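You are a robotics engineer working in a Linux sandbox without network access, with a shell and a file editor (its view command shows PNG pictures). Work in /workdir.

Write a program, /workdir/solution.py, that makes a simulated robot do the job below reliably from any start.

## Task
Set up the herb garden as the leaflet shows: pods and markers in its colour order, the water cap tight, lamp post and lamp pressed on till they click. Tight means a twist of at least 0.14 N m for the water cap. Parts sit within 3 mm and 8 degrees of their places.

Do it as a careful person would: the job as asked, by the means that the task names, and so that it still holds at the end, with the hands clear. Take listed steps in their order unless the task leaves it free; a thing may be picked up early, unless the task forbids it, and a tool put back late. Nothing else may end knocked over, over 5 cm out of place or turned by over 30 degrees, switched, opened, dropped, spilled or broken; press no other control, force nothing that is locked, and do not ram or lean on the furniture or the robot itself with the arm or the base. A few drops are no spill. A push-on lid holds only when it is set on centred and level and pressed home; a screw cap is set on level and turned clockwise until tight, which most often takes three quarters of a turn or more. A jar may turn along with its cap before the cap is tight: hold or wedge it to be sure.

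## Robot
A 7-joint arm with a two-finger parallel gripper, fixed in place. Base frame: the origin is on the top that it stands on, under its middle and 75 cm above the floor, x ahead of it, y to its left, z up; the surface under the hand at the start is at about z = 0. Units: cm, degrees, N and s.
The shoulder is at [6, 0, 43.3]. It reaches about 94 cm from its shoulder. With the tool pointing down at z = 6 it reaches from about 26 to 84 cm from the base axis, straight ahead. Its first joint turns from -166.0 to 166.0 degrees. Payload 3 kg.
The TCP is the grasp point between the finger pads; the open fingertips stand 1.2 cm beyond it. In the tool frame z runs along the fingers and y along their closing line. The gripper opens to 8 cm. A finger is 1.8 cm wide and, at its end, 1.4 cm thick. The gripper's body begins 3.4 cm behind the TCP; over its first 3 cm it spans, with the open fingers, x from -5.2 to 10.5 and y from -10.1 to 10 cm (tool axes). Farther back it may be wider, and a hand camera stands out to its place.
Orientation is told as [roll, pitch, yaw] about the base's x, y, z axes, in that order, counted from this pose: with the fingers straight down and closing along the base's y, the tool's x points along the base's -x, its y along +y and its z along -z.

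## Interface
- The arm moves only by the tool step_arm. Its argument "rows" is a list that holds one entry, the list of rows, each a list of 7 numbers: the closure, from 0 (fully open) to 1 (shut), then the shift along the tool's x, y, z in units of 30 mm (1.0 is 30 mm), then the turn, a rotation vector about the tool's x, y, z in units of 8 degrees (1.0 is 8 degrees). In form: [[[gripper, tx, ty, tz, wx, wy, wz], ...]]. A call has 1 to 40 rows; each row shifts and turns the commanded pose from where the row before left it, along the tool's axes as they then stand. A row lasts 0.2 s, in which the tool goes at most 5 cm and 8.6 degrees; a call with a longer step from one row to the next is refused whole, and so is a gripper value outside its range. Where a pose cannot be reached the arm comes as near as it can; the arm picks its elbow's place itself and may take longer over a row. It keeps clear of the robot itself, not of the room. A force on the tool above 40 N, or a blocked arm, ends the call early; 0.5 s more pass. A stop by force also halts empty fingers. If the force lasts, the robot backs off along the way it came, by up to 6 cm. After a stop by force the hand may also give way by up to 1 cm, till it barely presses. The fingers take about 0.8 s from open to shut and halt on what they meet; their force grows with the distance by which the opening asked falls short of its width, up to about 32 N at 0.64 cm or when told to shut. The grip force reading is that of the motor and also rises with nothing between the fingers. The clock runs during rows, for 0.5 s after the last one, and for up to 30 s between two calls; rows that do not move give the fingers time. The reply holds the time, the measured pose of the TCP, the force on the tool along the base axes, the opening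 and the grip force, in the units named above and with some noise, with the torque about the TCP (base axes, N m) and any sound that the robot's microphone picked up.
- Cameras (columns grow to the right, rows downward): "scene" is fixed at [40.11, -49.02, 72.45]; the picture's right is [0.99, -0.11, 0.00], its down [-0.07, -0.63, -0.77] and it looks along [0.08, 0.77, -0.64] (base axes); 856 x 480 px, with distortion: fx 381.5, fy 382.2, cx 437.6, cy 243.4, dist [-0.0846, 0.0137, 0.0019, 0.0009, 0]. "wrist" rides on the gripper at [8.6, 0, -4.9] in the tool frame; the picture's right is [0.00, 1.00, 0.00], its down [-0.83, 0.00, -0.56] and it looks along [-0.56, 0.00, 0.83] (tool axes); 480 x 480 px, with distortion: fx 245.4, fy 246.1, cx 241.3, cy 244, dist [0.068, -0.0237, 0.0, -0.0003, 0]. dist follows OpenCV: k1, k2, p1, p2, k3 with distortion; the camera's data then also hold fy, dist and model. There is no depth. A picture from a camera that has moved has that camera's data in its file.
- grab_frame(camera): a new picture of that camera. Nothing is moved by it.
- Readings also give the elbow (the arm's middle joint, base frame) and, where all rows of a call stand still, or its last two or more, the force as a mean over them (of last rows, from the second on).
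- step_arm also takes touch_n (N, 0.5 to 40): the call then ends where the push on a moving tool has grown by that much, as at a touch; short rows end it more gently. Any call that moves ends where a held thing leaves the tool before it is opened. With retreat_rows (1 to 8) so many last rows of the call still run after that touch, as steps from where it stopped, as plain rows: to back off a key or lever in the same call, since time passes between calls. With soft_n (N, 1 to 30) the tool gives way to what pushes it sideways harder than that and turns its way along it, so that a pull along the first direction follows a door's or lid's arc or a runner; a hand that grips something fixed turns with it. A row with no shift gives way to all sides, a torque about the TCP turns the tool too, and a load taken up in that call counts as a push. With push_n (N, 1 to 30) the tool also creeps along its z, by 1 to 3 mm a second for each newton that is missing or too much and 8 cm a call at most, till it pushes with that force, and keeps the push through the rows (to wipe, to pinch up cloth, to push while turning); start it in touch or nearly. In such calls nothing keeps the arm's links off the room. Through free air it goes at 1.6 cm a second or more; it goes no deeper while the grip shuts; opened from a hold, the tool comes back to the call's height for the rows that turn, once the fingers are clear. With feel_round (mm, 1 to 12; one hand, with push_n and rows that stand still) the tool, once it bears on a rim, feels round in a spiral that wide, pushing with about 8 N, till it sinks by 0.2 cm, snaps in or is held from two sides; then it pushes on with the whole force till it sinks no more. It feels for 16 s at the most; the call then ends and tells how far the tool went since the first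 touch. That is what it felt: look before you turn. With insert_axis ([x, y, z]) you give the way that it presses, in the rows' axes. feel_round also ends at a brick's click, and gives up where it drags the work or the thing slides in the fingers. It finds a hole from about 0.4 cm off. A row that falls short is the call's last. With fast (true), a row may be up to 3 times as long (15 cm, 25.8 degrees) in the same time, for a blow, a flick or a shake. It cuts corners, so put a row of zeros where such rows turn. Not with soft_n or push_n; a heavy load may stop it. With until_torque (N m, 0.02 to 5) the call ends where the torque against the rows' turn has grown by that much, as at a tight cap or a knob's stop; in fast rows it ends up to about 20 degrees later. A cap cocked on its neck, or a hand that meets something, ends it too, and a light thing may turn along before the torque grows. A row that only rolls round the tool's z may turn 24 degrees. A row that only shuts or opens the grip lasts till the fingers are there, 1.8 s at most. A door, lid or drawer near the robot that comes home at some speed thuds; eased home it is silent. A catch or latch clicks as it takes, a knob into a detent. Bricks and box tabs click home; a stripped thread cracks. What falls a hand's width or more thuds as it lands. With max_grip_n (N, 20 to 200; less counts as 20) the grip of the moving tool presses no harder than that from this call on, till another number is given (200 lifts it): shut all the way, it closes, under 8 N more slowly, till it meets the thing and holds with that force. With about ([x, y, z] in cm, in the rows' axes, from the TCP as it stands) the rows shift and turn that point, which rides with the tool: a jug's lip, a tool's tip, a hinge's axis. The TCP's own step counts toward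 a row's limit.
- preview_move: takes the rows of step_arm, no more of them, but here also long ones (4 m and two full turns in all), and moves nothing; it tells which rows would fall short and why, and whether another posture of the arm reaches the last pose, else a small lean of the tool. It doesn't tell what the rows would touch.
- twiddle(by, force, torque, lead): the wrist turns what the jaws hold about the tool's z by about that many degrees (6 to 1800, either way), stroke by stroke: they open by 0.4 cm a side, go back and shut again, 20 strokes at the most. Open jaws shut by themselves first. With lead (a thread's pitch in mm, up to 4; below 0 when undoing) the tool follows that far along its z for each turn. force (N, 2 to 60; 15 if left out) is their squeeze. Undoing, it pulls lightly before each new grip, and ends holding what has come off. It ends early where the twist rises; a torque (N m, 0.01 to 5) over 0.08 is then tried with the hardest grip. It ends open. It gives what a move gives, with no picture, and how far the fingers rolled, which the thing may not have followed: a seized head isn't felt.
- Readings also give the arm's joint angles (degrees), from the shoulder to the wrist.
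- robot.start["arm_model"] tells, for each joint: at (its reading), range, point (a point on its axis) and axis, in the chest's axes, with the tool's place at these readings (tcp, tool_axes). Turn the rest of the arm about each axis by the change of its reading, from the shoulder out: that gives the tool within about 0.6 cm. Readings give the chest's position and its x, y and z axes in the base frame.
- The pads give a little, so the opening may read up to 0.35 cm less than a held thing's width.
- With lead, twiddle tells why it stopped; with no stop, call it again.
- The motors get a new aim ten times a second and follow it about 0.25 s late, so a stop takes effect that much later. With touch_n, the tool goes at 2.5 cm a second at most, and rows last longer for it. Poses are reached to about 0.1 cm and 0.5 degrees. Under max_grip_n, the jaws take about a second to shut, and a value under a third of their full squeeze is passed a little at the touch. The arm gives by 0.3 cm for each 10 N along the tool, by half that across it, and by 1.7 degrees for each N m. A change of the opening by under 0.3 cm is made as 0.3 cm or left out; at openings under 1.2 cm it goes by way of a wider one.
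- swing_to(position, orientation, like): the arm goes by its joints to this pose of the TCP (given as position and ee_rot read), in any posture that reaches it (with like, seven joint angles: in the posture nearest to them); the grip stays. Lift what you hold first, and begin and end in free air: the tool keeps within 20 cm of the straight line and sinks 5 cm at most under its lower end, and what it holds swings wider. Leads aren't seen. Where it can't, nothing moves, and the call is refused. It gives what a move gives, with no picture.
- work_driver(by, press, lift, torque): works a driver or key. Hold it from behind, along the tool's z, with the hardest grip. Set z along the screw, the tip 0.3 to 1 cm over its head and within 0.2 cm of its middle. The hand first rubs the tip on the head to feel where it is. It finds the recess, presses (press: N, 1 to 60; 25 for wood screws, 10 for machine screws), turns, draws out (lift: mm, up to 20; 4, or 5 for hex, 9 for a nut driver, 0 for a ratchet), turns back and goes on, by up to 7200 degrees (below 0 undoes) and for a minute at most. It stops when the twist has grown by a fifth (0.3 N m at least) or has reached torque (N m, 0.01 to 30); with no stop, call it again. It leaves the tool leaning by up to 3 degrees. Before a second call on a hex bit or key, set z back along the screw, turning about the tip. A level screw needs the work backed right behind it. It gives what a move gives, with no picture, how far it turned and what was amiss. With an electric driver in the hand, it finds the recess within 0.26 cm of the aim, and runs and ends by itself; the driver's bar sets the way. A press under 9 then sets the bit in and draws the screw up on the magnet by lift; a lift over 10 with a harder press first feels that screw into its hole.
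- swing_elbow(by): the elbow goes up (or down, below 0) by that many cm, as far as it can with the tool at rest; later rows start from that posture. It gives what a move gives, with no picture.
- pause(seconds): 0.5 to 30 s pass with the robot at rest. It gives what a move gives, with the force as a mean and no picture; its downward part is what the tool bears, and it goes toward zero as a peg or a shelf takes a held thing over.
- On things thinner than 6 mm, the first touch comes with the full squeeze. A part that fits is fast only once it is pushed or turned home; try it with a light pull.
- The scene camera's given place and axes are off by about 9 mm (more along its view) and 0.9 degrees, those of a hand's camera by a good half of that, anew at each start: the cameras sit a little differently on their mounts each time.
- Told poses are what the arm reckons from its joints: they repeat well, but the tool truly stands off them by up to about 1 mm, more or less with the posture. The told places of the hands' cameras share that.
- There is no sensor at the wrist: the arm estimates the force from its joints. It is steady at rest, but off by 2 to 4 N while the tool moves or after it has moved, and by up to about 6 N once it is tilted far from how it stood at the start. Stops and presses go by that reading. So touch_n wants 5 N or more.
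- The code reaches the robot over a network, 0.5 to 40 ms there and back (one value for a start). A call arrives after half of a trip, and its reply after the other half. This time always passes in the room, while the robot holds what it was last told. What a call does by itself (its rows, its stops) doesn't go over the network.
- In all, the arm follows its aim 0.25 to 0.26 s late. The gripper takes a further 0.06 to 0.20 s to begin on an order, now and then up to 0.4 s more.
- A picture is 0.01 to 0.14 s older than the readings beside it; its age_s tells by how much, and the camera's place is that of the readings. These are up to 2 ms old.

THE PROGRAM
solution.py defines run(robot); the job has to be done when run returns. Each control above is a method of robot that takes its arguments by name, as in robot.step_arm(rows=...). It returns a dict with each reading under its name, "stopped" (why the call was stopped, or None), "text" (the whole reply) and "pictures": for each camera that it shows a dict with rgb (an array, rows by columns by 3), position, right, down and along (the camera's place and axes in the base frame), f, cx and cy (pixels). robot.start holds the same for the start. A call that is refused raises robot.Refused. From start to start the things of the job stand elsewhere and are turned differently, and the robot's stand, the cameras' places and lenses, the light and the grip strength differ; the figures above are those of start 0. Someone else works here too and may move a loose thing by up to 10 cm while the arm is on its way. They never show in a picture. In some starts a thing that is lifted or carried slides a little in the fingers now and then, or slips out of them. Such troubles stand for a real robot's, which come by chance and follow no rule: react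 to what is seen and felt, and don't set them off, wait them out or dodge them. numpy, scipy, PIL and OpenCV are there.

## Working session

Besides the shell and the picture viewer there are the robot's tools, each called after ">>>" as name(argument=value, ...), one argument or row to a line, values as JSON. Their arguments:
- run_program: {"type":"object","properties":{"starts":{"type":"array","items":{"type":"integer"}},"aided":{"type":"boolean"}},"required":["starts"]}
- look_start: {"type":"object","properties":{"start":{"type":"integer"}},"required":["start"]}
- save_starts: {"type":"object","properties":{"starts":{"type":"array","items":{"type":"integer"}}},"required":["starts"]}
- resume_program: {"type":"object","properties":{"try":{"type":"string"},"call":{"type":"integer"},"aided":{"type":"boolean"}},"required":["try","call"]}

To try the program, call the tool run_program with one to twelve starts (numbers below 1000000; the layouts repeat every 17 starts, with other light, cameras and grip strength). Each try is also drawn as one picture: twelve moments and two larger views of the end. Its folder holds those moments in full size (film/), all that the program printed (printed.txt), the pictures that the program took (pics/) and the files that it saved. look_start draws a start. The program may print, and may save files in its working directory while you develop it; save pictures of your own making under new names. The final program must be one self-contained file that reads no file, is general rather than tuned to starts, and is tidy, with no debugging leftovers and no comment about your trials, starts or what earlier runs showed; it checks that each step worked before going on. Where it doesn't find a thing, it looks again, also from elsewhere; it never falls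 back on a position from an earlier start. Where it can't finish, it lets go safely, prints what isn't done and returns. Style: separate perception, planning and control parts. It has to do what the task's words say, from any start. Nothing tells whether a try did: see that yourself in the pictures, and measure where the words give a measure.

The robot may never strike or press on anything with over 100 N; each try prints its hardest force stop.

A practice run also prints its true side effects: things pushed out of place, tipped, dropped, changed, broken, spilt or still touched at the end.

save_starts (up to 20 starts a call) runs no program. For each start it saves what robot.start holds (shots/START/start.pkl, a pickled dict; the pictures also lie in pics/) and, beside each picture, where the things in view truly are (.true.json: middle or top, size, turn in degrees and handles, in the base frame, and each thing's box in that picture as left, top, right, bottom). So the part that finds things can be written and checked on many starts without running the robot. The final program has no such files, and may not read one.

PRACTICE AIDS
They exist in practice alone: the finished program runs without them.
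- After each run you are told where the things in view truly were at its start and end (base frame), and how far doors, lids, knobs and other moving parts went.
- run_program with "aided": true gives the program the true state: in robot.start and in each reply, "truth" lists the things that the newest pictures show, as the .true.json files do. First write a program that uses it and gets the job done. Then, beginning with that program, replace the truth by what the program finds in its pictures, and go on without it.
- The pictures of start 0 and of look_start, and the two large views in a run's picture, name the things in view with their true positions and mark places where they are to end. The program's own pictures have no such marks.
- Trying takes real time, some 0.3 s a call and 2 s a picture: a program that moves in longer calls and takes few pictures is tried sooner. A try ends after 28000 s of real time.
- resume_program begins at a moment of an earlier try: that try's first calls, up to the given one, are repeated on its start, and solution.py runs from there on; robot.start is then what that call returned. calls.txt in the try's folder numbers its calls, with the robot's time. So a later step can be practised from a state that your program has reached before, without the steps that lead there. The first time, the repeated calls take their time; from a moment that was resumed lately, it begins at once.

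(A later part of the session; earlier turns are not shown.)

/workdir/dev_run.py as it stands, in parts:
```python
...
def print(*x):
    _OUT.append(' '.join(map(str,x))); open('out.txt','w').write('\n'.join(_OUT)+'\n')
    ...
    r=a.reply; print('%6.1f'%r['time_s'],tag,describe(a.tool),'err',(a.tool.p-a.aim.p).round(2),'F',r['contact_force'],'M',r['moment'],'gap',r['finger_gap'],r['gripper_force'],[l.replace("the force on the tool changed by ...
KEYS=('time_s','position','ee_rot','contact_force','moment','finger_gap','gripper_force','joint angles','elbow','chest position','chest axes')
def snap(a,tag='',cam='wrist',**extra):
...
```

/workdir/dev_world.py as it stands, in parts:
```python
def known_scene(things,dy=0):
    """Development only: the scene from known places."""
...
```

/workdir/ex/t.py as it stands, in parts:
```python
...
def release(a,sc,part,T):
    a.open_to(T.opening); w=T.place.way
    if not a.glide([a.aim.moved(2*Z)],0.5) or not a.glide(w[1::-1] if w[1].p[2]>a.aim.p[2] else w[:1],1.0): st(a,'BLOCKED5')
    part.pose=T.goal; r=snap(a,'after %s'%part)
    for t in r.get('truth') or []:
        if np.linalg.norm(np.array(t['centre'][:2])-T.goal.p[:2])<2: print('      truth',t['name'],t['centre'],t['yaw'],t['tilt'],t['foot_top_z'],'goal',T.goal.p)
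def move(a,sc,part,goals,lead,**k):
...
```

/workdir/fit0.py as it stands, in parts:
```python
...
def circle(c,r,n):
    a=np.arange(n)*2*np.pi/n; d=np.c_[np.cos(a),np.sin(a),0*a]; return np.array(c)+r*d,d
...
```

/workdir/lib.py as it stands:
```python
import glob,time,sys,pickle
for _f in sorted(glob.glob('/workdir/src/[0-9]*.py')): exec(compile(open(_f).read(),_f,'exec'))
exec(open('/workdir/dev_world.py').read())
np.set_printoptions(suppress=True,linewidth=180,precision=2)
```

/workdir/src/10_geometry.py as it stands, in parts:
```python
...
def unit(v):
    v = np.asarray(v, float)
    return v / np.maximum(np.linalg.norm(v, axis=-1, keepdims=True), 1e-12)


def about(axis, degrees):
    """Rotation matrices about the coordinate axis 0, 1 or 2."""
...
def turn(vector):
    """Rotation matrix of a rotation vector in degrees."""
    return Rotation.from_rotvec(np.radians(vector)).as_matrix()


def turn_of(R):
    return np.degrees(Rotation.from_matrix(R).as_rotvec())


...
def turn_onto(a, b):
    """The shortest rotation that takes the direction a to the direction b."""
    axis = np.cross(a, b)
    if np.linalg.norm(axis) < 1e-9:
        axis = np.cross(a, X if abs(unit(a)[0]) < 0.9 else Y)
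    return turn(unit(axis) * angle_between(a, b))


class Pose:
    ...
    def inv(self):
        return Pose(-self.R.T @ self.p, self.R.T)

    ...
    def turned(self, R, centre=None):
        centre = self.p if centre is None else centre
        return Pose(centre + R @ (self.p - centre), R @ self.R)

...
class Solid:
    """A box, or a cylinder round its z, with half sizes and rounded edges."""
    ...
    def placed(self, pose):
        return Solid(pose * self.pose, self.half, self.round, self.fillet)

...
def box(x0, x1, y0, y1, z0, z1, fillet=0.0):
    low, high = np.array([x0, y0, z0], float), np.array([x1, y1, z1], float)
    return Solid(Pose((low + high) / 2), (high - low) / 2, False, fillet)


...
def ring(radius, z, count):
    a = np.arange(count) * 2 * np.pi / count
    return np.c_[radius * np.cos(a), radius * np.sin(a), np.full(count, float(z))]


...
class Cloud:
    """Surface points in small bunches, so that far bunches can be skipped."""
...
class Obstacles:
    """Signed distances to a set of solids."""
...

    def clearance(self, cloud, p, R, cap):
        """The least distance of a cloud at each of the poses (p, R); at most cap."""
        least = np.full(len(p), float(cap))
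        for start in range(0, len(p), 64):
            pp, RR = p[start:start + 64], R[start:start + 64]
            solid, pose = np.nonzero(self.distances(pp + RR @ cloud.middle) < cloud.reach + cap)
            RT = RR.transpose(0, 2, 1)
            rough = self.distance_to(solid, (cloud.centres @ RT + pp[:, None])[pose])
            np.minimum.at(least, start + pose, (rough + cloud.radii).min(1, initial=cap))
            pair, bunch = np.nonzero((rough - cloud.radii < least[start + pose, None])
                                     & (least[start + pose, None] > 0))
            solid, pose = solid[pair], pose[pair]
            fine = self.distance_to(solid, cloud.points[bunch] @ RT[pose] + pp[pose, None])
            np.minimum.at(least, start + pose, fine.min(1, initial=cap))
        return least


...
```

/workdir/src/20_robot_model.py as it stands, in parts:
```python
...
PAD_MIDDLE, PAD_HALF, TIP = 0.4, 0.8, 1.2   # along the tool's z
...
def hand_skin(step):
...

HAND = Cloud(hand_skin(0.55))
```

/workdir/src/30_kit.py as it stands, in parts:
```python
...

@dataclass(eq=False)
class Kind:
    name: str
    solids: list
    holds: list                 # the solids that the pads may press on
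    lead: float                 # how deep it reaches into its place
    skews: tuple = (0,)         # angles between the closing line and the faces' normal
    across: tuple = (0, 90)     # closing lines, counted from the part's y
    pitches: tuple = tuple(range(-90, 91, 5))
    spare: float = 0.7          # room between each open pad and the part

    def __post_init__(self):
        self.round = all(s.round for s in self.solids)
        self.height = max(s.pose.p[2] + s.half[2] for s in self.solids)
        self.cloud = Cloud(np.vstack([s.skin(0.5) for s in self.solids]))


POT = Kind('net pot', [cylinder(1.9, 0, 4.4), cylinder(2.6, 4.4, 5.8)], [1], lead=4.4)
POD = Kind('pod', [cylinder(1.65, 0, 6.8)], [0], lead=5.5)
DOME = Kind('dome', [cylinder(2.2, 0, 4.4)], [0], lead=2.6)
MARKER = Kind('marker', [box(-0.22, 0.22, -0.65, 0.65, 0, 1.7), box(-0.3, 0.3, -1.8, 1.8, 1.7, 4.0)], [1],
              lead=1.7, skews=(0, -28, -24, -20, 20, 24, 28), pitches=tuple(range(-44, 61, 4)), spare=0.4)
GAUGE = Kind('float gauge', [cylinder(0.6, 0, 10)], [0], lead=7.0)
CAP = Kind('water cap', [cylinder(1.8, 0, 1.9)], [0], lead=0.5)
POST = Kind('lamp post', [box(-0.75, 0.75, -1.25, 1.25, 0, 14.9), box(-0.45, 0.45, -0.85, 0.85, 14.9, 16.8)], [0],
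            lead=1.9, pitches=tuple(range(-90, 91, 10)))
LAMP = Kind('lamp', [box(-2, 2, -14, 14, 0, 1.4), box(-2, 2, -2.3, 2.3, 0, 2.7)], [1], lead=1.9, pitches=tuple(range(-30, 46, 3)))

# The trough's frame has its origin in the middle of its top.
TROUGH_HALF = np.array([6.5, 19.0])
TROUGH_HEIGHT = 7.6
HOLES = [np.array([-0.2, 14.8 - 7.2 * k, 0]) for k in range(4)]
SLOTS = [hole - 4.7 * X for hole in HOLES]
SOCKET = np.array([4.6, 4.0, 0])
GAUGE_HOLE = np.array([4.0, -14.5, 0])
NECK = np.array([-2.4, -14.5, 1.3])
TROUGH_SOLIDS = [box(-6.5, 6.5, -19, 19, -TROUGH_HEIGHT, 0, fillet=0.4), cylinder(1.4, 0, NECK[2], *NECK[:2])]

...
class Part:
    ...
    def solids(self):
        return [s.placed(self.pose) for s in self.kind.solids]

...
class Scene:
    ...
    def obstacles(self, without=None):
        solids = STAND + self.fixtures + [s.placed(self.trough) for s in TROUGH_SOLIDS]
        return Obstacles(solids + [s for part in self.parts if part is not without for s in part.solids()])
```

View /workdir/tmp/m.png

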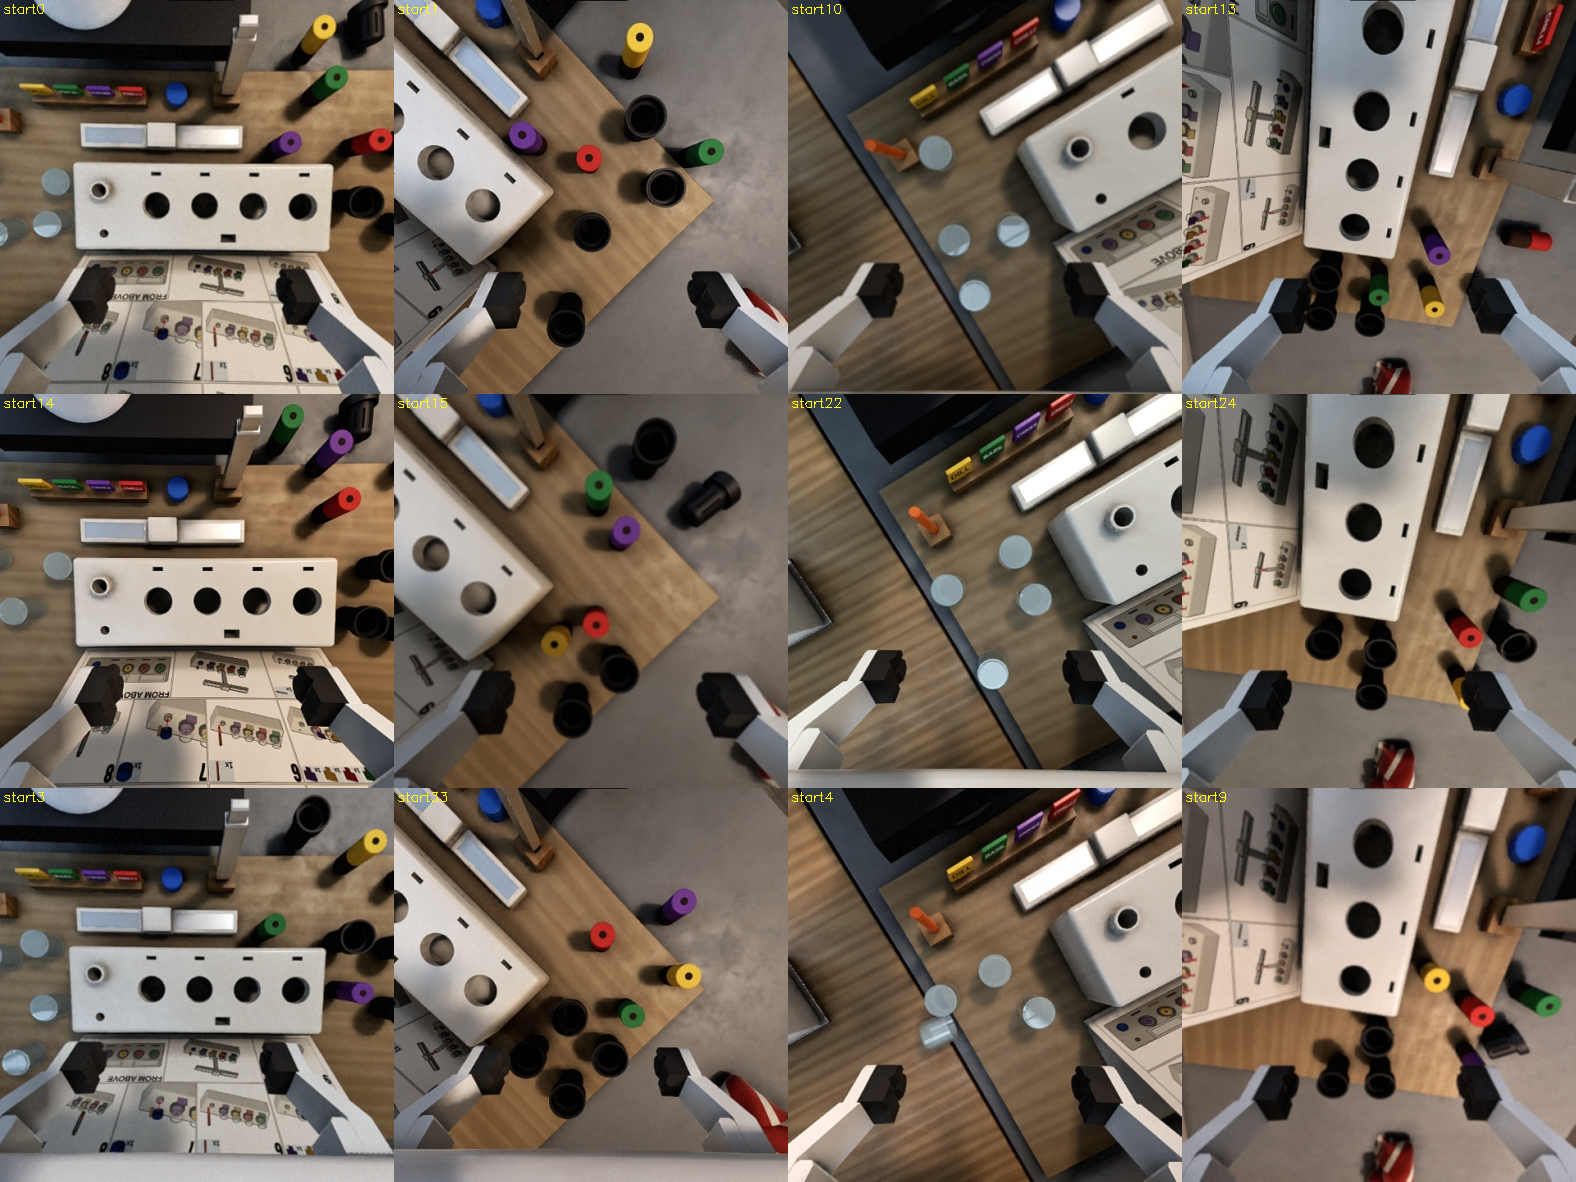

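```bash
cd /workdir; python3 - <<'E'
s=open('src/10_geometry.py').read()
s=s.replace('''    def clearance(self, cloud, p, R, cap):''','''    def hide(self, eye, points, grow=0.0, beyond=False):
        """Which of the points each solid hides from the eye; with beyond, also those that it lies behind."""
        start, step = (eye - self.p)[:, None] @ self.R, (points - eye) @ self.R + 1e-9
        half = (self.half + self.fillet[:, None] + grow)[:, None]
        ends = (-half - start) / step, (half - start) / step
        near, far = np.minimum(*ends), np.maximum(*ends)
        o, d, radius = start[self.round, :, :2], step[self.round, :, :2], half[self.round, :, 0]
        a, b = (d * d).sum(2), (o * d).sum(2)
        root = np.sqrt(np.maximum(b * b - a * ((o * o).sum(2) - radius ** 2), 0))
        near[self.round, :, 0], far[self.round, :, 0] = (-b - root) / a, (-b + root) / a
        return np.maximum(near.max(2), 0) < np.minimum(far.min(2), np.inf if beyond else 1)

    def clearance(self, cloud, p, R, cap):''')
open('src/10_geometry.py','w').write(s)
E
cat > src/40_perception.py <<'E'


# ======================================================================================
# Perception
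# ======================================================================================

def ramp(value, zero, one):
    return np.clip((value - zero) / (one - zero), 0, 1)


def sample(image, uv):
    """The image's values at the places uv (last axis: column, row)."""
    count = uv.size // 2
    grid = np.zeros((count // 1024 + 1, 1024, 2), np.float32)
    grid.reshape(-1, 2)[:count] = uv.reshape(-1, 2)
    values = cv2.remap(image, grid, None, cv2.INTER_LINEAR, borderMode=cv2.BORDER_REPLICATE)
    return values.reshape(-1, *image.shape[2:])[:count].reshape(uv.shape[:-1] + image.shape[2:])


@dataclass
class Eye:
    """The hand's camera: how it sits on its mount, and the colour that it sees as white."""
    mount: Pose = field(default_factory=Pose)
    white: np.ndarray = None


class View:
    """A picture of the hand's camera."""

    def __init__(self, eye, picture, tool, opening):
        self.eye, self.tool = eye, tool
        u, _, vt = np.linalg.svd(np.array([picture['right'], picture['down'], picture['along']], float).T)
        self.told = Pose(picture['position'], u @ vt)
        self.focal = np.array([picture['f'], picture.get('fy', picture['f'])], float)
        self.centre = np.array([picture['cx'], picture['cy']], float)
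        self.distortion = np.array(picture.get('dist', np.zeros(5)), float)
        self.rgb = cv2.GaussianBlur(np.asarray(picture['rgb'], np.float32) / 255, (0, 0), 0.6)
        self.size = np.array(self.rgb.shape[1::-1])
        self.hand = Obstacles([s.placed(tool) for s in hand_solids(opening)])
        self.tints = {}

    @property
    def camera(self):
        return self.told * self.eye.mount

    def project(self, points, camera=None):
        local = (camera or self.camera).inv()(points)
        flat = np.clip(local[..., :2] / np.maximum(local[..., 2:], 0.01), -1.3, 1.3)
        x, y = flat[..., 0], flat[..., 1]
        k1, k2, p1, p2, k3 = self.distortion
        r2 = x * x + y * y
        radial = 1 + r2 * (k1 + r2 * (k2 + r2 * k3))
        bent = np.stack([x * radial + 2 * p1 * x * y + p2 * (r2 + 2 * x * x),
                         y * radial + 2 * p2 * x * y + p1 * (r2 + 2 * y * y)], -1)
        return np.where(local[..., 2:] > 1, bent * self.focal + self.centre, -99.0)

    def frames(self, uv):
        return ((uv > 3) & (uv < self.size - 4)).all(-1)

    def sees(self, points, things, grow=0.12):
        eye = self.camera.p
        return (self.frames(self.project(points)) & ~self.hand.hide(eye, points, 0.15).any(0)
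                & ~things.hide(eye, points, grow).any(0))

    def tint(self, name):
        """How well each pixel agrees with a tint, from 0 to 1."""
        if name not in self.tints:
            self.tints[name] = tint_map(self.rgb, self.eye.white, name).astype(np.float32)
        return self.tints[name]

    def outline(self, corners, pose, spacing=4.0):
        """Points on the outline of a convex body (in its frame), and the outward directions in the picture."""
        local = (self.camera.inv() * pose)(corners)
        flat = local[:, :2] / np.maximum(local[:, 2:], 0.5) * self.focal
        loop = cv2.convexHull(flat.astype(np.float32), returnPoints=False)[:, 0]
        loop = np.r_[loop, loop[0]]
        length = np.r_[0, np.cumsum(np.linalg.norm(np.diff(flat[loop], axis=0), axis=1) + 1e-9)]
        count = int(np.clip(length[-1] / spacing, 8, 120))
        at = (np.arange(count) + 0.5) * length[-1] / count
        k = np.searchsorted(length, at) - 1
        a, b = corners[loop[k]], corners[loop[k + 1]]
        points = a + ((at - length[k]) / (length[k + 1] - length[k]))[:, None] * (b - a)
        tangent = unit(self.project(pose(points + 0.02 * unit(b - a))) - self.project(pose(points)))
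        return points, tangent[:, ::-1] * [1, -1]

    def edges(self, uv, normals, tint, reach):
        """How far along each normal the likeliest edge of a patch of that tint lies, and how clear it is."""
        steps = np.arange(-np.ceil(reach) - 2.5, np.ceil(reach) + 2.6, 0.5)
        places = uv[:, None] + normals[:, None] * steps[:, None]
        colours, member = sample(self.rgb, places), sample(self.tint(tint), places)
        change = np.linalg.norm(colours[:, 5:-3] - colours[:, 3:-5], axis=2)
        level = (colours[:, 8:] + colours[:, :-8]).mean(2) / 2
        contrast = np.linalg.norm(colours[:, 7:-1] - colours[:, 1:-7], axis=2) / (level + 0.12)
        polarity = 1.0 if tint == 'any' else ramp(member[:, :-8] - member[:, 8:], 0.0, 0.2)
        steps, clear = steps[5:-5], (ramp(contrast, 0.06, 0.3) * polarity)[:, 1:-1]
        before, here, after = change[:, :-2], change[:, 1:-1], change[:, 2:]
        clear *= (here >= before) & (here > after)
        rows, best = np.arange(len(uv)), (clear * here ** 0.5 * np.exp(-(steps / reach) ** 2)).argmax(1)
        before, here, after = before[rows, best], here[rows, best], after[rows, best]
        return steps[best] + 0.25 * np.clip((before - after) / np.minimum(before - 2 * here + after, -1e-9), -1, 1), clear[rows, best]


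def tint_map(rgb, white, name):
    if name == 'hole':
        return 1 - rgb.mean(2)
    return np.ones(rgb.shape[:2])


@dataclass
class Contour:
    """The visible part of one body's outline in one view."""
    view: View
    body: Body
    points: np.ndarray
    normals: np.ndarray


def contours_of(looks, pose, views, things, spacing=4.0):
    found = []
    for view in views:
        if not view.frames(view.project(pose(looks.probes))).any():
            continue
        eye = pose.inv()(view.camera.p)
        for k, body in enumerate(looks.bodies):
            points, normals = view.outline(body.corners, pose, spacing)
            keep = view.sees(pose(points), things) & looks.shows(k, eye, points)
            if keep.sum() > 2:
                found.append(Contour(view, body, points[keep], normals[keep]))
    return found


def find_edges(contour, pose, reach):
    """The edges near a contour: their places in the picture, their offsets and how clear they are."""
    view, points = contour.view, pose(contour.points)
    uv = view.project(points)
    pixels = np.clip(reach * view.focal[0] / np.linalg.norm(points.mean(0) - view.camera.p), 1.6, 25)
    offsets, clear = view.edges(uv, contour.normals, contour.body.tint, pixels)
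    return uv + offsets[:, None] * contour.normals, offsets, clear, pixels


def fit(looks, views, things, model, count, reaches):
    """Fits the outlines to the edges in the views. model(x) gives the pose and the camera's mount for
    count numbers x that are expected to be about 0, give or take 1. Returns the numbers."""
    x = np.zeros(count)
    eye = views[0].eye
    for reach in reaches:
        pose, eye.mount = model(x)
        trials = [model(x + 1e-3 * e) for e in np.eye(count)]
        errors, slopes, weights, scales = [], [], [], []
        for c in contours_of(looks, pose, views, things):
            target, offsets, clear, pixels = find_edges(c, pose, reach)
            moved = np.array([c.view.project(p(c.points), c.view.told * mount) for p, mount in trials])
            slopes.append((((moved - target) * c.normals).sum(2) + offsets).T / 1e-3)
            errors.append(offsets)
            weights.append(clear * c.body.weight)
            scales.append(np.full(len(clear), 0.25 + pixels / 5))
        if not errors:
            break
        errors, slopes, weights, scales = map(np.concatenate, (errors, slopes, weights, scales))
        step = np.zeros(count)
        for widen in (3, 2, 1, 1, 1):
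            w = weights / (1 + ((errors - slopes @ step) / (widen * scales)) ** 2) / (2 * scales) ** 2
            step = np.linalg.solve(slopes.T * w @ slopes + np.eye(count), slopes.T * w @ errors - x)
        x += step
    eye.mount = model(x)[1]
    return x


def support_of(looks, pose, views, things):
    """The share of the visible outline that lies on edges, and how many of its points are visible."""
    hits = total = 0.0
    for c in contours_of(looks, pose, views, things):
        _, offsets, clear, pixels = find_edges(c, pose, 0.1)
        hits += c.body.weight * (clear * ramp(abs(offsets) / pixels, 1.1, 0.5)).sum()
        total += c.body.weight * len(clear)
    return hits / max(total, 1.0), total


def shifted(pose, motion, centre):
    """The pose after a shift and a turn (six numbers) about a point."""
    return pose.turned(turn(motion[3:]), centre).moved(motion[:3])


def fit_trough(views, trough, things, reaches, with_mount):
    """The trough's pose from its openings; with views from many sides, the camera's mount as well."""
    mount = views[0].eye.mount
    spread = np.r_[1.0, 1.0, 0.03 if with_mount else 0.2, 0, 0, 2.0, np.repeat([0.5, 0.6], 3) * with_mount]

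    def model(x):
        x = x * spread
        return shifted(trough, x[:6], trough.p), mount * Pose(x[6:9], turn(x[9:]))

    return model(fit(TROUGH_LOOKS, views, things, model, 12, reaches))[0]


def find_trough(view):
    """Looks for the trough's row of holes in one view."""
    step, radius = 0.15, HOLE_RADIUS
    xs, ys = np.arange(*AREA[0], step), np.arange(*AREA[1], step)
    plane = np.stack([*np.meshgrid(xs, ys), np.full((len(ys), len(xs)), BOARD_TOP + TROUGH_HEIGHT)], -1)
    uv = view.project(plane)
    grey = cv2.GaussianBlur(sample(view.rgb.mean(2), uv), (0, 0), 1.5)
    slope = np.array(np.gradient(grey))[::-1]
    slope *= view.frames(uv) / (np.linalg.norm(slope, axis=0) + 0.01)
    offset = np.array(np.meshgrid(*[np.arange(-18, 19) * step] * 2))
    rim = np.exp(-((np.hypot(*offset) - radius) / step) ** 2)
    roundness = sum(cv2.filter2D(s, -1, o / radius * rim / rim.sum()) for s, o in zip(slope, offset))
    peaks = (roundness > 0.4) & (roundness == cv2.dilate(roundness, np.ones((21, 21))))
    holes = plane[peaks][np.argsort(-roundness[peaks])[:8]]
    found = []
    for first, last in itertools.permutations(holes, 2):
        if abs(np.linalg.norm(first - last) / np.linalg.norm(HOLES[0] - HOLES[-1]) - 1) < 0.08:
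            R = turn_onto(Y, first - last) if (first - last)[1] > 0 else turn_onto(-Y, first - last) @ about(2, 180)
            guess = Pose((first + last) / 2 - R @ (HOLES[0] + HOLES[-1]) / 2, R)
            pose = fit_trough([view], guess, Obstacles([]), (0.8, 0.5, 0.3, 0.2), False)
            found.append((support_of(TROUGH_LOOKS, pose, [view], Obstacles([]))[0], pose))
    print([round(f[0], 2) for f in found], roundness[peaks].round(2))
    support, pose = max(found, key=lambda f: f[0], default=(0, None))
    return pose if support > 0.5 else None
E
python3 - <<'E'
s=open('/workdir/src/20_robot_model.py').read()
s=s.replace('''HAND = Cloud(hand_skin(0.55))
''','''def hand_solids(opening):
    """What of the hand stands in the camera's way."""
    y = opening / 2
    finger = [(-0.9, 0.9, y, y + 1.4, -0.9, TIP), (-1.05, 1.05, y + 0.3, y + 2.0, -1.9, -0.5), (-1.2, 1.2, y + 0.7, y + 2.5, -3.4, -1.6)]
    return [box(x0, x1, *sorted((side * y0, side * y1)), z0, z1) for x0, x1, y0, y1, z0, z1 in finger
            for side in (1, -1)] + [box(-2.1, 2.1, -10, 10, -10, -3.3)]


HAND = Cloud(hand_skin(0.55))
''').rstrip()+'\n'
open('/workdir/src/20_robot_model.py','w').write(s)
s=open('/workdir/src/30_kit.py').read()
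s=s.replace('''@dataclass(eq=False)
class Kind:''','''@dataclass
class Body:
    """A convex piece of a thing as the camera sees it."""
    solid: Solid
    tint: str
    weight: float = 1.0         # how much its outline counts
    taper: float = 1.0          # its foot's width as a share of its top's

    def __post_init__(self):
        hx, hy, hz = self.solid.half
        rim = ring(hx, 0, 48) if self.solid.round else np.array([[hx, hy, 0], [-hx, hy, 0], [-hx, -hy, 0], [hx, -hy, 0]])
        self.corners = self.solid.pose(np.vstack([rim + hz * Z, self.taper * rim - hz * Z]))


class Looks:
    """How a thing looks: its bodies, and which of them hide or blend into others."""

    def __init__(self, bodies):
        self.bodies = bodies
        self.probes = np.vstack([b.corners[::max(len(b.corners) // 8, 1)] for b in bodies])
        self.solids = Obstacles([b.solid for b in bodies])
        self.solid = np.array([b.solid.half[2] > 0 and b.tint != 'glass' for b in bodies])

    def shows(self, k, eye, points):
        others = self.solid & (np.arange(len(self.bodies)) != k)
        if not others.any():
            return np.ones(len(points), bool)
        alike = np.array([b.tint == self.bodies[k].tint for b in self.bodies])
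        return ~(self.solids.hide(eye, points, -0.03)[others].any(0)
                 | self.solids.hide(eye, points, 0.03, beyond=True)[others & alike].any(0))


@dataclass(eq=False)
class Kind:''')
s=s.replace('''TROUGH_SOLIDS =''','''HOLE_RADIUS = 2.02


def opening_at(centre, half_x, half_y=None):
    return Body(Solid(Pose(centre), np.array([half_x, half_y or half_x, 0]), half_y is None), 'hole')


TROUGH_LOOKS = Looks([opening_at(hole, HOLE_RADIUS) for hole in HOLES] + [opening_at(slot, 0.27, 0.715) for slot in SLOTS]
                     + [opening_at(SOCKET, 0.61, 1.1), opening_at(GAUGE_HOLE, 0.62), opening_at(NECK, 0.98)])
BOARD_TOP = 1.2
AREA = np.array([[-2.0, 62.0], [-32.0, 68.0]])      # where things are looked for
TROUGH_SOLIDS =''')
open('/workdir/src/30_kit.py','w').write(s)
E
cat > data.py <<'E'
exec(open('/workdir/lib.py').read())
DIRS=sorted(glob.glob('/workdir/runs/021_*'),key=lambda d:int(d.split('start')[1]))+['/workdir/runs/020_start6','/workdir/runs/020_start11','/workdir/runs/010_start2']
def load(d,eye=None):
    L=pickle.load(open(d+'/log.pkl','rb')); eye=eye or Eye()
    for l in L:
        if l['pic']['rgb'].shape[1]==480: l['view']=View(eye,l['pic'],Pose(*l['tool']),l['gap'])
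    return L,eye
def truths(L):
    T={}
    for l in L:
        for t in l['truth'] or []: T[t['name'],tuple(np.round(t['centre']))]=t
    return list(T.values())
def draw(view,looks,pose,things,im=None,z=1):
    if im is None: im=cv2.resize((view.rgb[...,::-1]**.8*255).astype(np.uint8),None,fx=z,fy=z,interpolation=cv2.INTER_CUBIC)
    for c in contours_of(looks,pose,[view],things):
        t,o,cl,px=find_edges(c,pose,0.1)
        for u,g in zip(view.project(pose(c.points)),cl*ramp(abs(o)/px,1.1,.5)): cv2.circle(im,tuple(((u+.5)*z-.5).round().astype(int)),1 if z>1.5 else 0,(0,255,0) if g>.5 else (0,0,255),-1)
    return im
from mont import mont
E
cat > tmp/r.py <<'E'
exec(open('data.py').read())
for d in DIRS:
    L,eye=load(d); V=[l['view'] for l in L if l['tag']=='survey']; t=time.time()
    T=find_trough(V[0]); t1=time.time()-t
    T0=T
    N=Obstacles([])
    T=fit_trough(V,T,N,(1.2,.8,.5,.3,.2,.1,.1),True)
    print(d[-8:],T0.p,T.p,turn_of(T.R)[2].round(2),'mount',eye.mount.p,turn_of(eye.mount.R),np.round([support_of(TROUGH_LOOKS,T,[v],N)[0] for v in V],2),'%.1f %.1f'%(t1,time.time()-t))
E
timeout 300 python3 -c "exec(open('tmp/r.py').read())"
```

```text
[np.float64(0.34), np.float64(0.98), np.float64(0.18), np.float64(0.29), np.float64(0.58), np.float64(0.32), np.float64(0.34), np.float64(0.17)] [0.48 0.43 0.44 0.41 0.46 0.57 0.42 0.42 0.7  0.57 0.55 0.44 0.41 0.51 0.44 0.48 0.93 0.51 0.57 0.93 0.44 0.46 0.44 0.43 0.41 0.41 0.48 0.42 0.93 0.43 0.62 0.62 0.58 0.46 0.52
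 0.6  0.93 0.53 0.53 0.59 0.53 0.52 0.44 0.74 0.42 0.57]
1_start0 [36.24 15.51  8.72] [36.19 15.6   8.74] -0.01 mount [ 0.16  0.05 -0.05] [ 0.19 -0.14 -0.55] [0.98 1.   1.   1.   0.99 1.   0.97 1.   1.  ] 0.9 2.0
[np.float64(0.22), np.float64(0.26), np.float64(0.6), np.float64(0.99), np.float64(0.29), np.float64(0.29), np.float64(0.26), np.float64(0.27), np.float64(0.26), np.float64(0.26)] [0.45 0.44 0.41 0.7  0.63 0.47 0.56 0.42 0.51 0.93 0.42 0.46 0.51 0.41 0.58 0.93 0.4  0.44 0.43 0.47 0.43 0.92 0.4  0.61 0.53 0.61 0.5  0.55 0.44 0.93 0.65 0.52 0.49 0.77 0.64
 0.55 0.44 0.51]
1_start1 [36.07 16.15  8.76] [36.12 15.56  8.76] 0.04 mount [-0.76 -0.17  0.06] [-0.46  0.3   0.15] [0.99 0.99 1.   1.   0.99 1.   0.96 1.   1.  ] 1.0 2.1
[np.float64(0.99), np.float64(0.6), np.float64(0.27), np.float64(0.26)] [0.45 0.47 0.41 0.42 0.42 0.59 0.7  0.42 0.54 0.45 0.51 0.4  0.53 0.48 0.92 0.43 0.52 0.56 0.93 0.42 0.49 0.44 0.4  0.44 0.4  0.92 0.62 0.57 0.44 0.46 0.65 0.62 0.52 0.92 0.83
 0.51 0.41 0.58 0.4  0.49 0.6  0.64 0.73 0.54 0.57 0.45]
1_start3 [35.65 14.78  8.22] [36.2  15.56  8.31] 0.02 mount [ 0.8   0.36 -0.11] [-0.19 -0.2  -0.33] [0.89 0.98 0.95 1.   0.98 1.   0.99 0.97 1.  ] 0.5 1.6
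[np.float64(0.67), np.float64(0.11), np.float64(0.23), np.float64(0.98), np.float64(0.27), np.float64(0.29), np.float64(0.43), np.float64(0.24), np.float64(0.23), np.float64(0.27)] [0.46 0.44 0.44 0.44 0.51 0.54 0.42 0.41 0.51 0.42 0.7  0.61 0.54 0.42 0.55 0.53 0.42 0.93 0.47 0.46 0.43 0.59 0.58 0.41 0.92 0.57 0.44 0.44 0.41 0.42 0.91 0.52 0.42 0.48 0.44
 0.48 0.55 0.51 0.5  0.92 0.4  0.58 0.49]
1_start4 [36.4  20.86  9.01] [36.17 20.72  8.99] -0.0 mount [-0.12 -0.2   0.  ] [-0.01 -0.02 -0.29] [0.98 1.   1.   1.   0.99 1.   0.98 0.99 1.  ] 1.0 2.2
[np.float64(0.96), np.float64(0.23), np.float64(0.28), np.float64(0.28), np.float64(0.22), np.float64(0.57), np.float64(0.22), np.float64(0.28), np.float64(0.24), np.float64(0.2)] [0.41 0.45 0.42 0.46 0.41 0.54 0.43 0.45 0.44 0.7  0.41 0.46 0.53 0.52 0.43 0.92 0.49 0.53 0.58 0.93 0.42 0.47 0.49 0.45 0.41 0.47 0.93 0.45 0.63 0.68 0.57 0.56 0.54 0.6  0.52
 0.51 0.48 0.62 0.93 0.64 0.46 0.41 0.53 0.41 0.47 0.74 0.53 0.6 ]
1_start9 [36.67 15.52  8.63] [36.27 15.59  8.65] -0.0 mount [ 0.22 -0.57 -0.08] [-0.34 -0.34 -0.05] [0.96 0.98 0.98 1.   0.95 0.99 0.94 0.99 0.97] 1.0 2.2
[np.float64(0.32), np.float64(0.96), np.float64(0.27), np.float64(0.58), np.float64(0.14), np.float64(0.25), np.float64(0.27), np.float64(0.15), np.float64(0.33), np.float64(0.3)] [0.47 0.45 0.41 0.57 0.45 0.44 0.71 0.6  0.46 0.53 0.44 0.53 0.92 0.49 0.41 0.41 0.54 0.58 0.93 0.41 0.42 0.44 0.5  0.43 0.46 0.4  0.92 0.42 0.63 0.53 0.41 0.46 0.65 0.6  0.52
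 0.45 0.93 0.41 0.54 0.53 0.61 0.51 0.45 0.66 0.45]
_start10 [35.79 15.59  8.73] [36.26 15.6   8.75] 0.1 mount [ 0.28  0.22 -0.05] [-0.45 -0.47  0.17] [0.97 0.99 1.   1.   0.95 1.   0.93 1.   1.  ] 1.0 2.1
[np.float64(0.65), np.float64(0.13), np.float64(0.98), np.float64(0.23), np.float64(0.23), np.float64(0.27), np.float64(0.23), np.float64(0.25), np.float64(0.33), np.float64(0.2), np.float64(0.15), np.float64(0.26), np.float64(0.12), np.float64(0.24)] [0.5  0.5  0.44 0.43 0.43 0.43 0.46 0.58 0.47 0.45 0.73 0.6  0.56 0.43 0.55 0.4  0.51 0.44 0.93 0.4  0.48 0.44 0.45 0.4  0.6  0.59 0.92 0.57 0.44 0.47 0.41 0.91 0.46 0.53 0.42
 0.7  0.5  0.51 0.43 0.53 0.5  0.92 0.45 0.49 0.47]
_start13 [36.67 21.01  8.55] [36.18 20.52  8.6 ] 0.03 mount [-0.46 -0.62 -0.13] [-0.21 -0.08  0.11] [0.98 1.   1.   1.   0.98 1.   0.99 0.99 1.  ] 1.4 2.5
[np.float64(0.28), np.float64(0.36), np.float64(0.61), np.float64(1.0), np.float64(0.35), np.float64(0.51), np.float64(0.4), np.float64(0.27), np.float64(0.36), np.float64(0.28), np.float64(0.24), np.float64(0.2)] [0.42 0.42 0.41 0.41 0.41 0.41 0.54 0.71 0.42 0.46 0.45 0.5  0.93 0.46 0.41 0.5  0.57 0.94 0.4  0.43 0.42 0.43 0.45 0.43 0.45 0.93 0.41 0.51 0.44 0.63 0.52 0.57 0.5  0.52 0.93
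 0.48 0.5  0.55 0.48 0.59 0.57 0.5  0.63 0.59 0.63]
_start14 [36.28 15.93  9.16] [36.2  15.53  9.12] -0.01 mount [-0.44  0.24  0.07] [0.57 0.02 0.08] [1.   0.99 0.99 1.   0.99 1.   0.98 1.   1.  ] 1.0 2.0
[np.float64(0.3), np.float64(0.4), np.float64(0.95), np.float64(0.23), np.float64(0.34), np.float64(0.32), np.float64(0.25), np.float64(0.29), np.float64(0.3), np.float64(0.19), np.float64(0.23), np.float64(0.32), np.float64(0.3), np.float64(0.28)] [0.44 0.42 0.44 0.41 0.42 0.47 0.43 0.4  0.69 0.44 0.53 0.46 0.93 0.46 0.44 0.4  0.53 0.59 0.93 0.42 0.45 0.43 0.47 0.41 0.45 0.92 0.42 0.46 0.6  0.64 0.56 0.58 0.55 0.51 0.5
 0.92 0.52 0.51 0.52 0.4  0.54 0.4  0.51 0.52 0.42]
_start15 [36.16 16.5   9.75] [36.28 15.7   9.67] -0.12 mount [-0.45  0.29  0.18] [ 0.14 -0.66 -0.28] [0.85 0.87 0.5  0.95 0.91 1.   0.65 0.99 0.93] 1.2 2.2
[np.float64(0.65), np.float64(0.27), np.float64(0.97), np.float64(0.29), np.float64(0.3), np.float64(0.26)] [0.45 0.41 0.53 0.43 0.52 0.42 0.5  0.61 0.43 0.54 0.41 0.52 0.71 0.6  0.56 0.44 0.75 0.55 0.52 0.42 0.93 0.49 0.43 0.59 0.41 0.57 0.93 0.57 0.42 0.48 0.41 0.4  0.57 0.92 0.43
 0.57 0.61 0.51 0.54 0.92 0.65 0.42 0.41 0.41]
_start22 [35.51 20.77  8.6 ] [36.26 20.7   8.64] 0.01 mount [ 0.21  0.41 -0.13] [-0.59 -0.51 -0.01] [0.96 0.99 1.   1.   1.   1.   0.98 1.   1.  ] 0.6 1.6
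[np.float64(0.99), np.float64(0.6), np.float64(0.28), np.float64(0.37)] [0.45 0.41 0.42 0.49 0.43 0.71 0.44 0.52 0.49 0.92 0.46 0.42 0.42 0.53 0.56 0.93 0.44 0.43 0.43 0.45 0.41 0.45 0.92 0.41 0.57 0.43 0.6  0.49 0.54 0.42 0.55 0.43 0.93 0.52 0.59
 0.58 0.42 0.48 0.82 0.52 0.48 0.51 0.66 0.69]
_start24 [36.22 15.53  9.23] [36.15 15.61  9.14] -0.02 mount [ 0.22 -0.05  0.11] [ 0.   -0.28 -0.1 ] [0.99 0.93 1.   1.   0.96 1.   0.98 1.   1.  ] 0.4 1.4
[np.float64(0.68), np.float64(0.29), np.float64(0.12), np.float64(0.15), np.float64(0.21), np.float64(0.19), np.float64(0.22), np.float64(0.17), np.float64(0.26), np.float64(0.15), np.float64(0.15), np.float64(0.13), np.float64(0.2), np.float64(0.15)] [0.46 0.48 0.41 0.43 0.57 0.48 0.7  0.41 0.4  0.43 0.48 0.43 0.43 0.53 0.47 0.91 0.42 0.45 0.5  0.56 0.91 0.56 0.48 0.43 0.44 0.91 0.58 0.51 0.42 0.58 0.91 0.53 0.55 0.56 0.6
 0.61 0.5  0.49 0.52 0.44 0.61 0.57 0.54 0.44]
_start33 [36.03 15.13  7.54] [36.12 15.7   7.58] 0.08 mount [ 0.61 -0.09 -0.68] [-0.19 -0.34 -0.55] [0.94 0.3  0.9  1.   0.98 1.   0.42 1.   1.  ] 1.2 2.3
[np.float64(0.66), np.float64(0.31), np.float64(0.97), np.float64(0.26), np.float64(0.26), np.float64(0.25), np.float64(0.29), np.float64(0.24), np.float64(0.26), np.float64(0.16), np.float64(0.31), np.float64(0.18)] [0.44 0.5  0.45 0.46 0.45 0.51 0.41 0.6  0.44 0.43 0.57 0.47 0.76 0.65 0.57 0.51 0.58 0.58 0.53 0.44 0.95 0.48 0.46 0.6  0.61 0.94 0.62 0.4  0.48 0.42 0.57 0.93 0.49 0.51 0.5
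 0.63 0.52 0.54 0.57 0.55 0.47 0.94 0.46 0.56 0.46 0.68 0.52]
0_start6 [36.42 20.18  8.55] [36.14 20.57  8.59] -0.01 mount [ 0.32 -0.11 -0.04] [ 0.33  0.14 -0.22] [0.96 1.   0.93 0.99 1.   0.98 0.99] 1.1 1.9
[np.float64(0.26), np.float64(0.59), np.float64(0.28), np.float64(0.99), np.float64(0.31), np.float64(0.24)] [0.44 0.46 0.43 0.58 0.42 0.71 0.65 0.46 0.54 0.41 0.54 0.42 0.93 0.5  0.5  0.56 0.94 0.44 0.42 0.49 0.42 0.41 0.43 0.41 0.46 0.41 0.93 0.53 0.62 0.5  0.57 0.41 0.45 0.62 0.45
 0.46 0.93 0.56 0.49 0.5  0.52 0.54 0.81 0.65 0.47]
_start11 [35.48 15.23  8.57] [36.21 15.7   8.64] 0.1 mount [ 0.32  0.38 -0.06] [-0.61  0.25  0.26] [0.98 0.99 1.   0.95 1.   0.95 1.  ] 0.6 1.4
[np.float64(0.26), np.float64(0.98), np.float64(0.28), np.float64(0.27), np.float64(0.6), np.float64(0.28), np.float64(0.34), np.float64(0.27)] [0.4  0.43 0.43 0.47 0.4  0.44 0.43 0.72 0.44 0.52 0.42 0.48 0.41 0.93 0.5  0.52 0.57 0.94 0.45 0.42 0.45 0.4  0.44 0.41 0.47 0.6  0.93 0.42 0.62 0.44 0.59 0.68 0.6  0.93 0.83
 0.51 0.52 0.45 0.57 0.6  0.75 0.4  0.61]
0_start2 [36.07 14.95  9.07] [36.22 15.67  8.99] 0.02 mount [0.63 0.66 0.16] [0.97 0.14 0.43] [0.99 0.97 0.99 0.99 0.99 0.99 1.  ] 0.8 1.6
```

```bash
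cd /workdir; python3 - <<'E'
s=open('src/40_perception.py').read()
s=s.replace('''    print([round(f[0], 2) for f in found], roundness[peaks].round(2))
''','')
s=s.replace('''    return pose if support > 0.5 else None''','''    return Pose([*pose.p[:2], BOARD_TOP + TROUGH_HEIGHT], pose.R) if support > 0.72 else None''')
s=s.replace("0.03 if with_mount else 0.2","0.01 if with_mount else 0.5").replace("(roundness > 0.4)","(roundness > 0.55)")
open('src/40_perception.py','w').write(s)
E
cat > tmp/r.py <<'E'
exec(open('data.py').read())
C={}
for d in DIRS:
    L,eye=load(d); V=[l['view'] for l in L if l['tag']=='survey']; t=time.time()
    T=find_trough(V[0]); t1=time.time()-t
    N=Obstacles([])
    T=fit_trough(V,T,N,(1.2,.8,.5,.3,.2,.1,.1),True)
    o=np.concatenate([find_edges(c,T,.1)[1] for c in contours_of(TROUGH_LOOKS,T,V,N)])
    print(d[-8:],T.p,turn_of(T.R)[2].round(2),'mount',eye.mount.p,turn_of(eye.mount.R),'sup %.2f'%support_of(TROUGH_LOOKS,T,V,N)[0],'bias %.2f mad %.2f'%(np.median(o),np.median(abs(o-np.median(o)))),'%.1f %.1f'%(t1,time.time()-t))
    C[d]=(T.p,T.R,eye.mount.p,eye.mount.R)
    P=T(np.array([[x,y,0] for x in (-3.3,2.8) for y in np.arange(-10,17,2.)]))
    W=[np.median(sample(v.rgb,v.project(P[v.sees(P,N)])),0) for v in V if v.sees(P,N).sum()>5]
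    print('      white',np.array(W).mean(1).round(2),np.median(W,0))
pickle.dump(C,open('tmp/calib.pkl','wb'))
E
timeout 300 python3 -c "exec(open('tmp/r.py').read())"
```

```text
1_start0 [36.19 15.6   8.8 ] -0.01 mount [ 0.16  0.07 -0.11] [ 0.21 -0.14 -0.54] sup 0.99 bias 0.01 mad 0.13 1.0 2.2
      white [0.78 0.74 0.72 0.73 0.83 0.78 0.73 0.72 0.82] [0.78 0.75 0.7 ]
1_start1 [36.12 15.55  8.8 ] 0.04 mount [-0.76 -0.16  0.02] [-0.45  0.29  0.15] sup 0.99 bias 0.15 mad 0.16 1.1 2.3
      white [0.73 0.77 0.78 0.73 0.78 0.81 0.76 0.83 0.81] [0.8  0.78 0.76]
1_start3 [36.21 15.55  8.8 ] 0.01 mount [ 0.81  0.54 -0.57] [-0.06 -0.23 -0.32] sup 0.99 bias 0.03 mad 0.16 0.5 1.8
      white [0.73 0.71 0.71 0.75 0.69 0.72 0.71 0.8  0.71] [0.72 0.72 0.71]
1_start4 [36.17 20.73  8.8 ] 0.02 mount [-0.13 -0.27  0.18] [-0.06 -0.   -0.31] sup 0.99 bias 0.14 mad 0.16 1.0 2.3
      white [0.7  0.75 0.78 0.79 0.75 0.84 0.83] [0.84 0.78 0.73]
1_start9 [36.27 15.58  8.8 ] -0.01 mount [ 0.22 -0.52 -0.22] [-0.3  -0.35 -0.04] sup 0.97 bias -0.29 mad 0.22 1.1 2.4
      white [0.84 0.67 0.86 0.84 0.75 0.84 0.8  0.82 0.79] [0.87 0.81 0.77]
_start10 [36.26 15.6   8.8 ] 0.1 mount [ 0.28  0.24 -0.1 ] [-0.44 -0.47  0.17] sup 0.98 bias -0.16 mad 0.19 1.0 2.3
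      white [0.8  0.67 0.7  0.71 0.73 0.74 0.71 0.76 0.73] [0.75 0.74 0.7 ]
_start13 [36.19 20.52  8.8 ] 0.01 mount [-0.45 -0.56 -0.32] [-0.17 -0.11  0.12] sup 0.99 bias 0.07 mad 0.14 1.5 2.8
      white [0.72 0.66 0.69 0.63 0.74 0.74 0.73] [0.75 0.72 0.68]
_start14 [36.19 15.54  8.8 ] 0.0 mount [-0.44  0.12  0.37] [0.45 0.04 0.07] sup 0.99 bias 0.19 mad 0.18 1.0 2.2
      white [0.77 0.68 0.76 0.77 0.76 0.81 0.83 0.8  0.77] [0.82 0.77 0.72]
_start15 [36.26 15.7   8.8 ] -0.03 mount [-0.47 -0.    1.01] [-0.14 -0.61 -0.34] sup 0.96 bias -0.21 mad 0.27 1.4 2.7
      white [0.72 0.75 0.74 0.71 0.7  0.73 0.73 0.74 0.78] [0.77 0.73 0.69]
_start22 [36.26 20.69  8.8 ] -0.01 mount [ 0.22  0.46 -0.29] [-0.55 -0.54  0.  ] sup 0.99 bias 0.15 mad 0.18 0.7 1.9
      white [0.75 0.75 0.71 0.76 0.75 0.81 0.88 0.84] [0.77 0.76 0.73]
_start24 [36.14 15.62  8.8 ] -0.01 mount [ 0.21 -0.16  0.44] [-0.09 -0.24 -0.1 ] sup 0.99 bias -0.03 mad 0.17 0.5 1.7
      white [0.73 0.69 0.75 0.73 0.7  0.76 0.77 0.8  0.82] [0.79 0.76 0.71]
_start33 [36.13 15.71  8.8 ] 0.06 mount [ 0.62  0.08 -1.91] [-0.19 -0.32 -0.52] sup 0.99 bias 0.13 mad 0.18 1.4 2.7
      white [0.75 0.72 0.78 0.83 0.77 0.7  0.77 0.82 0.91] [0.81 0.77 0.73]
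0_start6 [36.15 20.56  8.8 ] -0.05 mount [ 0.33 -0.03 -0.24] [ 0.39  0.1  -0.19] sup 0.99 bias -0.03 mad 0.15 1.2 2.2
      white [0.96 0.95 0.99 0.99 0.95 0.98] [1.   0.98 0.94]
_start11 [36.21 15.69  8.81] 0.08 mount [ 0.33  0.43 -0.22] [-0.57  0.23  0.29] sup 0.98 bias 0.05 mad 0.22 0.7 1.7
      white [0.82 0.76 0.74 0.8  0.81 0.85 0.86] [0.83 0.81 0.78]
0_start2 [36.22 15.66  8.8 ] 0.01 mount [0.64 0.5  0.33] [0.7  0.13 0.42] sup 0.99 bias -0.01 mad 0.17 0.6 1.2
      white [0.82 0.73 0.74 0.77 0.73 0.77 0.7 ] [0.77 0.74 0.71]
```

```bash
cd /workdir; cat >> data.py <<'E'
def calibrated(d,src=None):
    C=pickle.load(open('/workdir/tmp/calib.pkl','rb'))[src or d]; eye=Eye(Pose(C[2],C[3])); L,_=load(d,eye); T=Pose(C[0],C[1])
    V=[l['view'] for l in (L if not src else load(src,eye)[0]) if l['tag']=='survey']; N=Obstacles([])
    P=T(np.array([[x,y,0] for x in (-3.3,2.8) for y in np.arange(-10,17,2.)]))
    eye.white=np.median(np.vstack([sample(v.rgb,v.project(P[v.sees(P,N)])) for v in V]),0)
    return L,eye,T
E
cat > tmp/r.py <<'E'
exec(open('data.py').read())
S={}
for d in DIRS:
    L,eye,T=calibrated(d); V=[l['view'] for l in L if l['tag']=='survey']; dy=round(T.p[1]-15.65)
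    th=[]
    for t in truths(L):
        k={'net pot':POT,'seed pod':POD,'pod dome':DOME}.get(t['name'])
        if k and t['tilt']<5: th.append((k,*t['centre'][:2],t['foot_top_z'][0]))
    sc=known_scene(th,dy); O=sc.obstacles()
    def add(name,P,part=None):
        O=sc.obstacles(part)
        for v in V:
            ok=v.sees(P,O,0.05)
            S.setdefault(name,[]).append(sample(v.rgb,v.project(P[ok]))/eye.white*eye.white.mean())
    for p in sc.parts:
        if p.kind is POT: add('pot',p.pose(np.vstack([ring(2.3,5.8,12),ring(1.2,2,8)])),p)
        if p.kind is POD: add('pod',p.pose(ring(1.1,6.8,10)),p); add('pod',p.pose(ring(0.2,4.5,3)),p)
        if p.kind is DOME: add('dome',p.pose(ring(1.5,4.4,12)),p)
        if p.kind is MARKER: add('marker',p.pose(np.c_[np.zeros(9),np.linspace(-1.3,1.3,9),np.full(9,3.7)]),p)
        if p.kind is GAUGE: add('gauge',p.pose(np.c_[np.zeros((9,2)),np.linspace(4,9.7,9)]),p)
        if p.kind is CAP: add('cap',p.pose(ring(1.1,1.9,10)),p)
        if p.kind is POST: add('post',p.pose(np.c_[np.zeros((12,2)),np.linspace(4,16.6,12)]),p)
        if p.kind is LAMP: add('lamp',p.pose(np.c_[np.zeros(14),np.linspace(-13,13,14),np.full(14,1.4)]),p)
    r=np.random.default_rng(0).uniform([0,-32],[62,62],(500,2)); onb=(r[:,0]>13)&(abs(r[:,1]-15.7-dy)<38)
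    add('bg',np.c_[r,np.where(onb,1.3,.1)])
import matplotlib; matplotlib.use('Agg'); import matplotlib.pyplot as plt
f,ax=plt.subplots(4,4,figsize=(16,11)); ax=ax.reshape(8,2)
for a,n in zip(ax,[('bg',),('pot',),('pod',),('dome',),('marker',),('gauge','cap'),('post',),('lamp',)]):
    c=np.vstack([x for k in n for x in S[k]]).astype(np.float32); c=c[np.random.permutation(len(c))[:9000]]; h=cv2.cvtColor(c[None],cv2.COLOR_RGB2HSV)[0]
    H=(h[:,0]+30)%360-30
    a[0].scatter(H,h[:,1],c=np.clip(c,0,1),s=3); a[0].set_title(str(n)+' hue/sat'); a[0].set_xlim(-30,330); a[0].set_ylim(0,1); a[0].grid()
    a[1].scatter(h[:,2],h[:,1],c=np.clip(c,0,1),s=3); a[1].set_title('val/sat'); a[1].set_xlim(0,1.1); a[1].set_ylim(0,1); a[1].grid()
plt.tight_layout(); plt.savefig('tmp/m.png',dpi=95)
E
timeout 300 python3 -c "exec(open('tmp/r.py').read())"
```

```text
Traceback (most recent call last):
  File "<string>", line 1, in <module>
    exec(open('tmp/r.py').read())
    ~~~~^^^^^^^^^^^^^^^^^^^^^^^^^
  File "<string>", line 26, in <module>
ModuleNotFoundError: No module named 'matplotlib'
```

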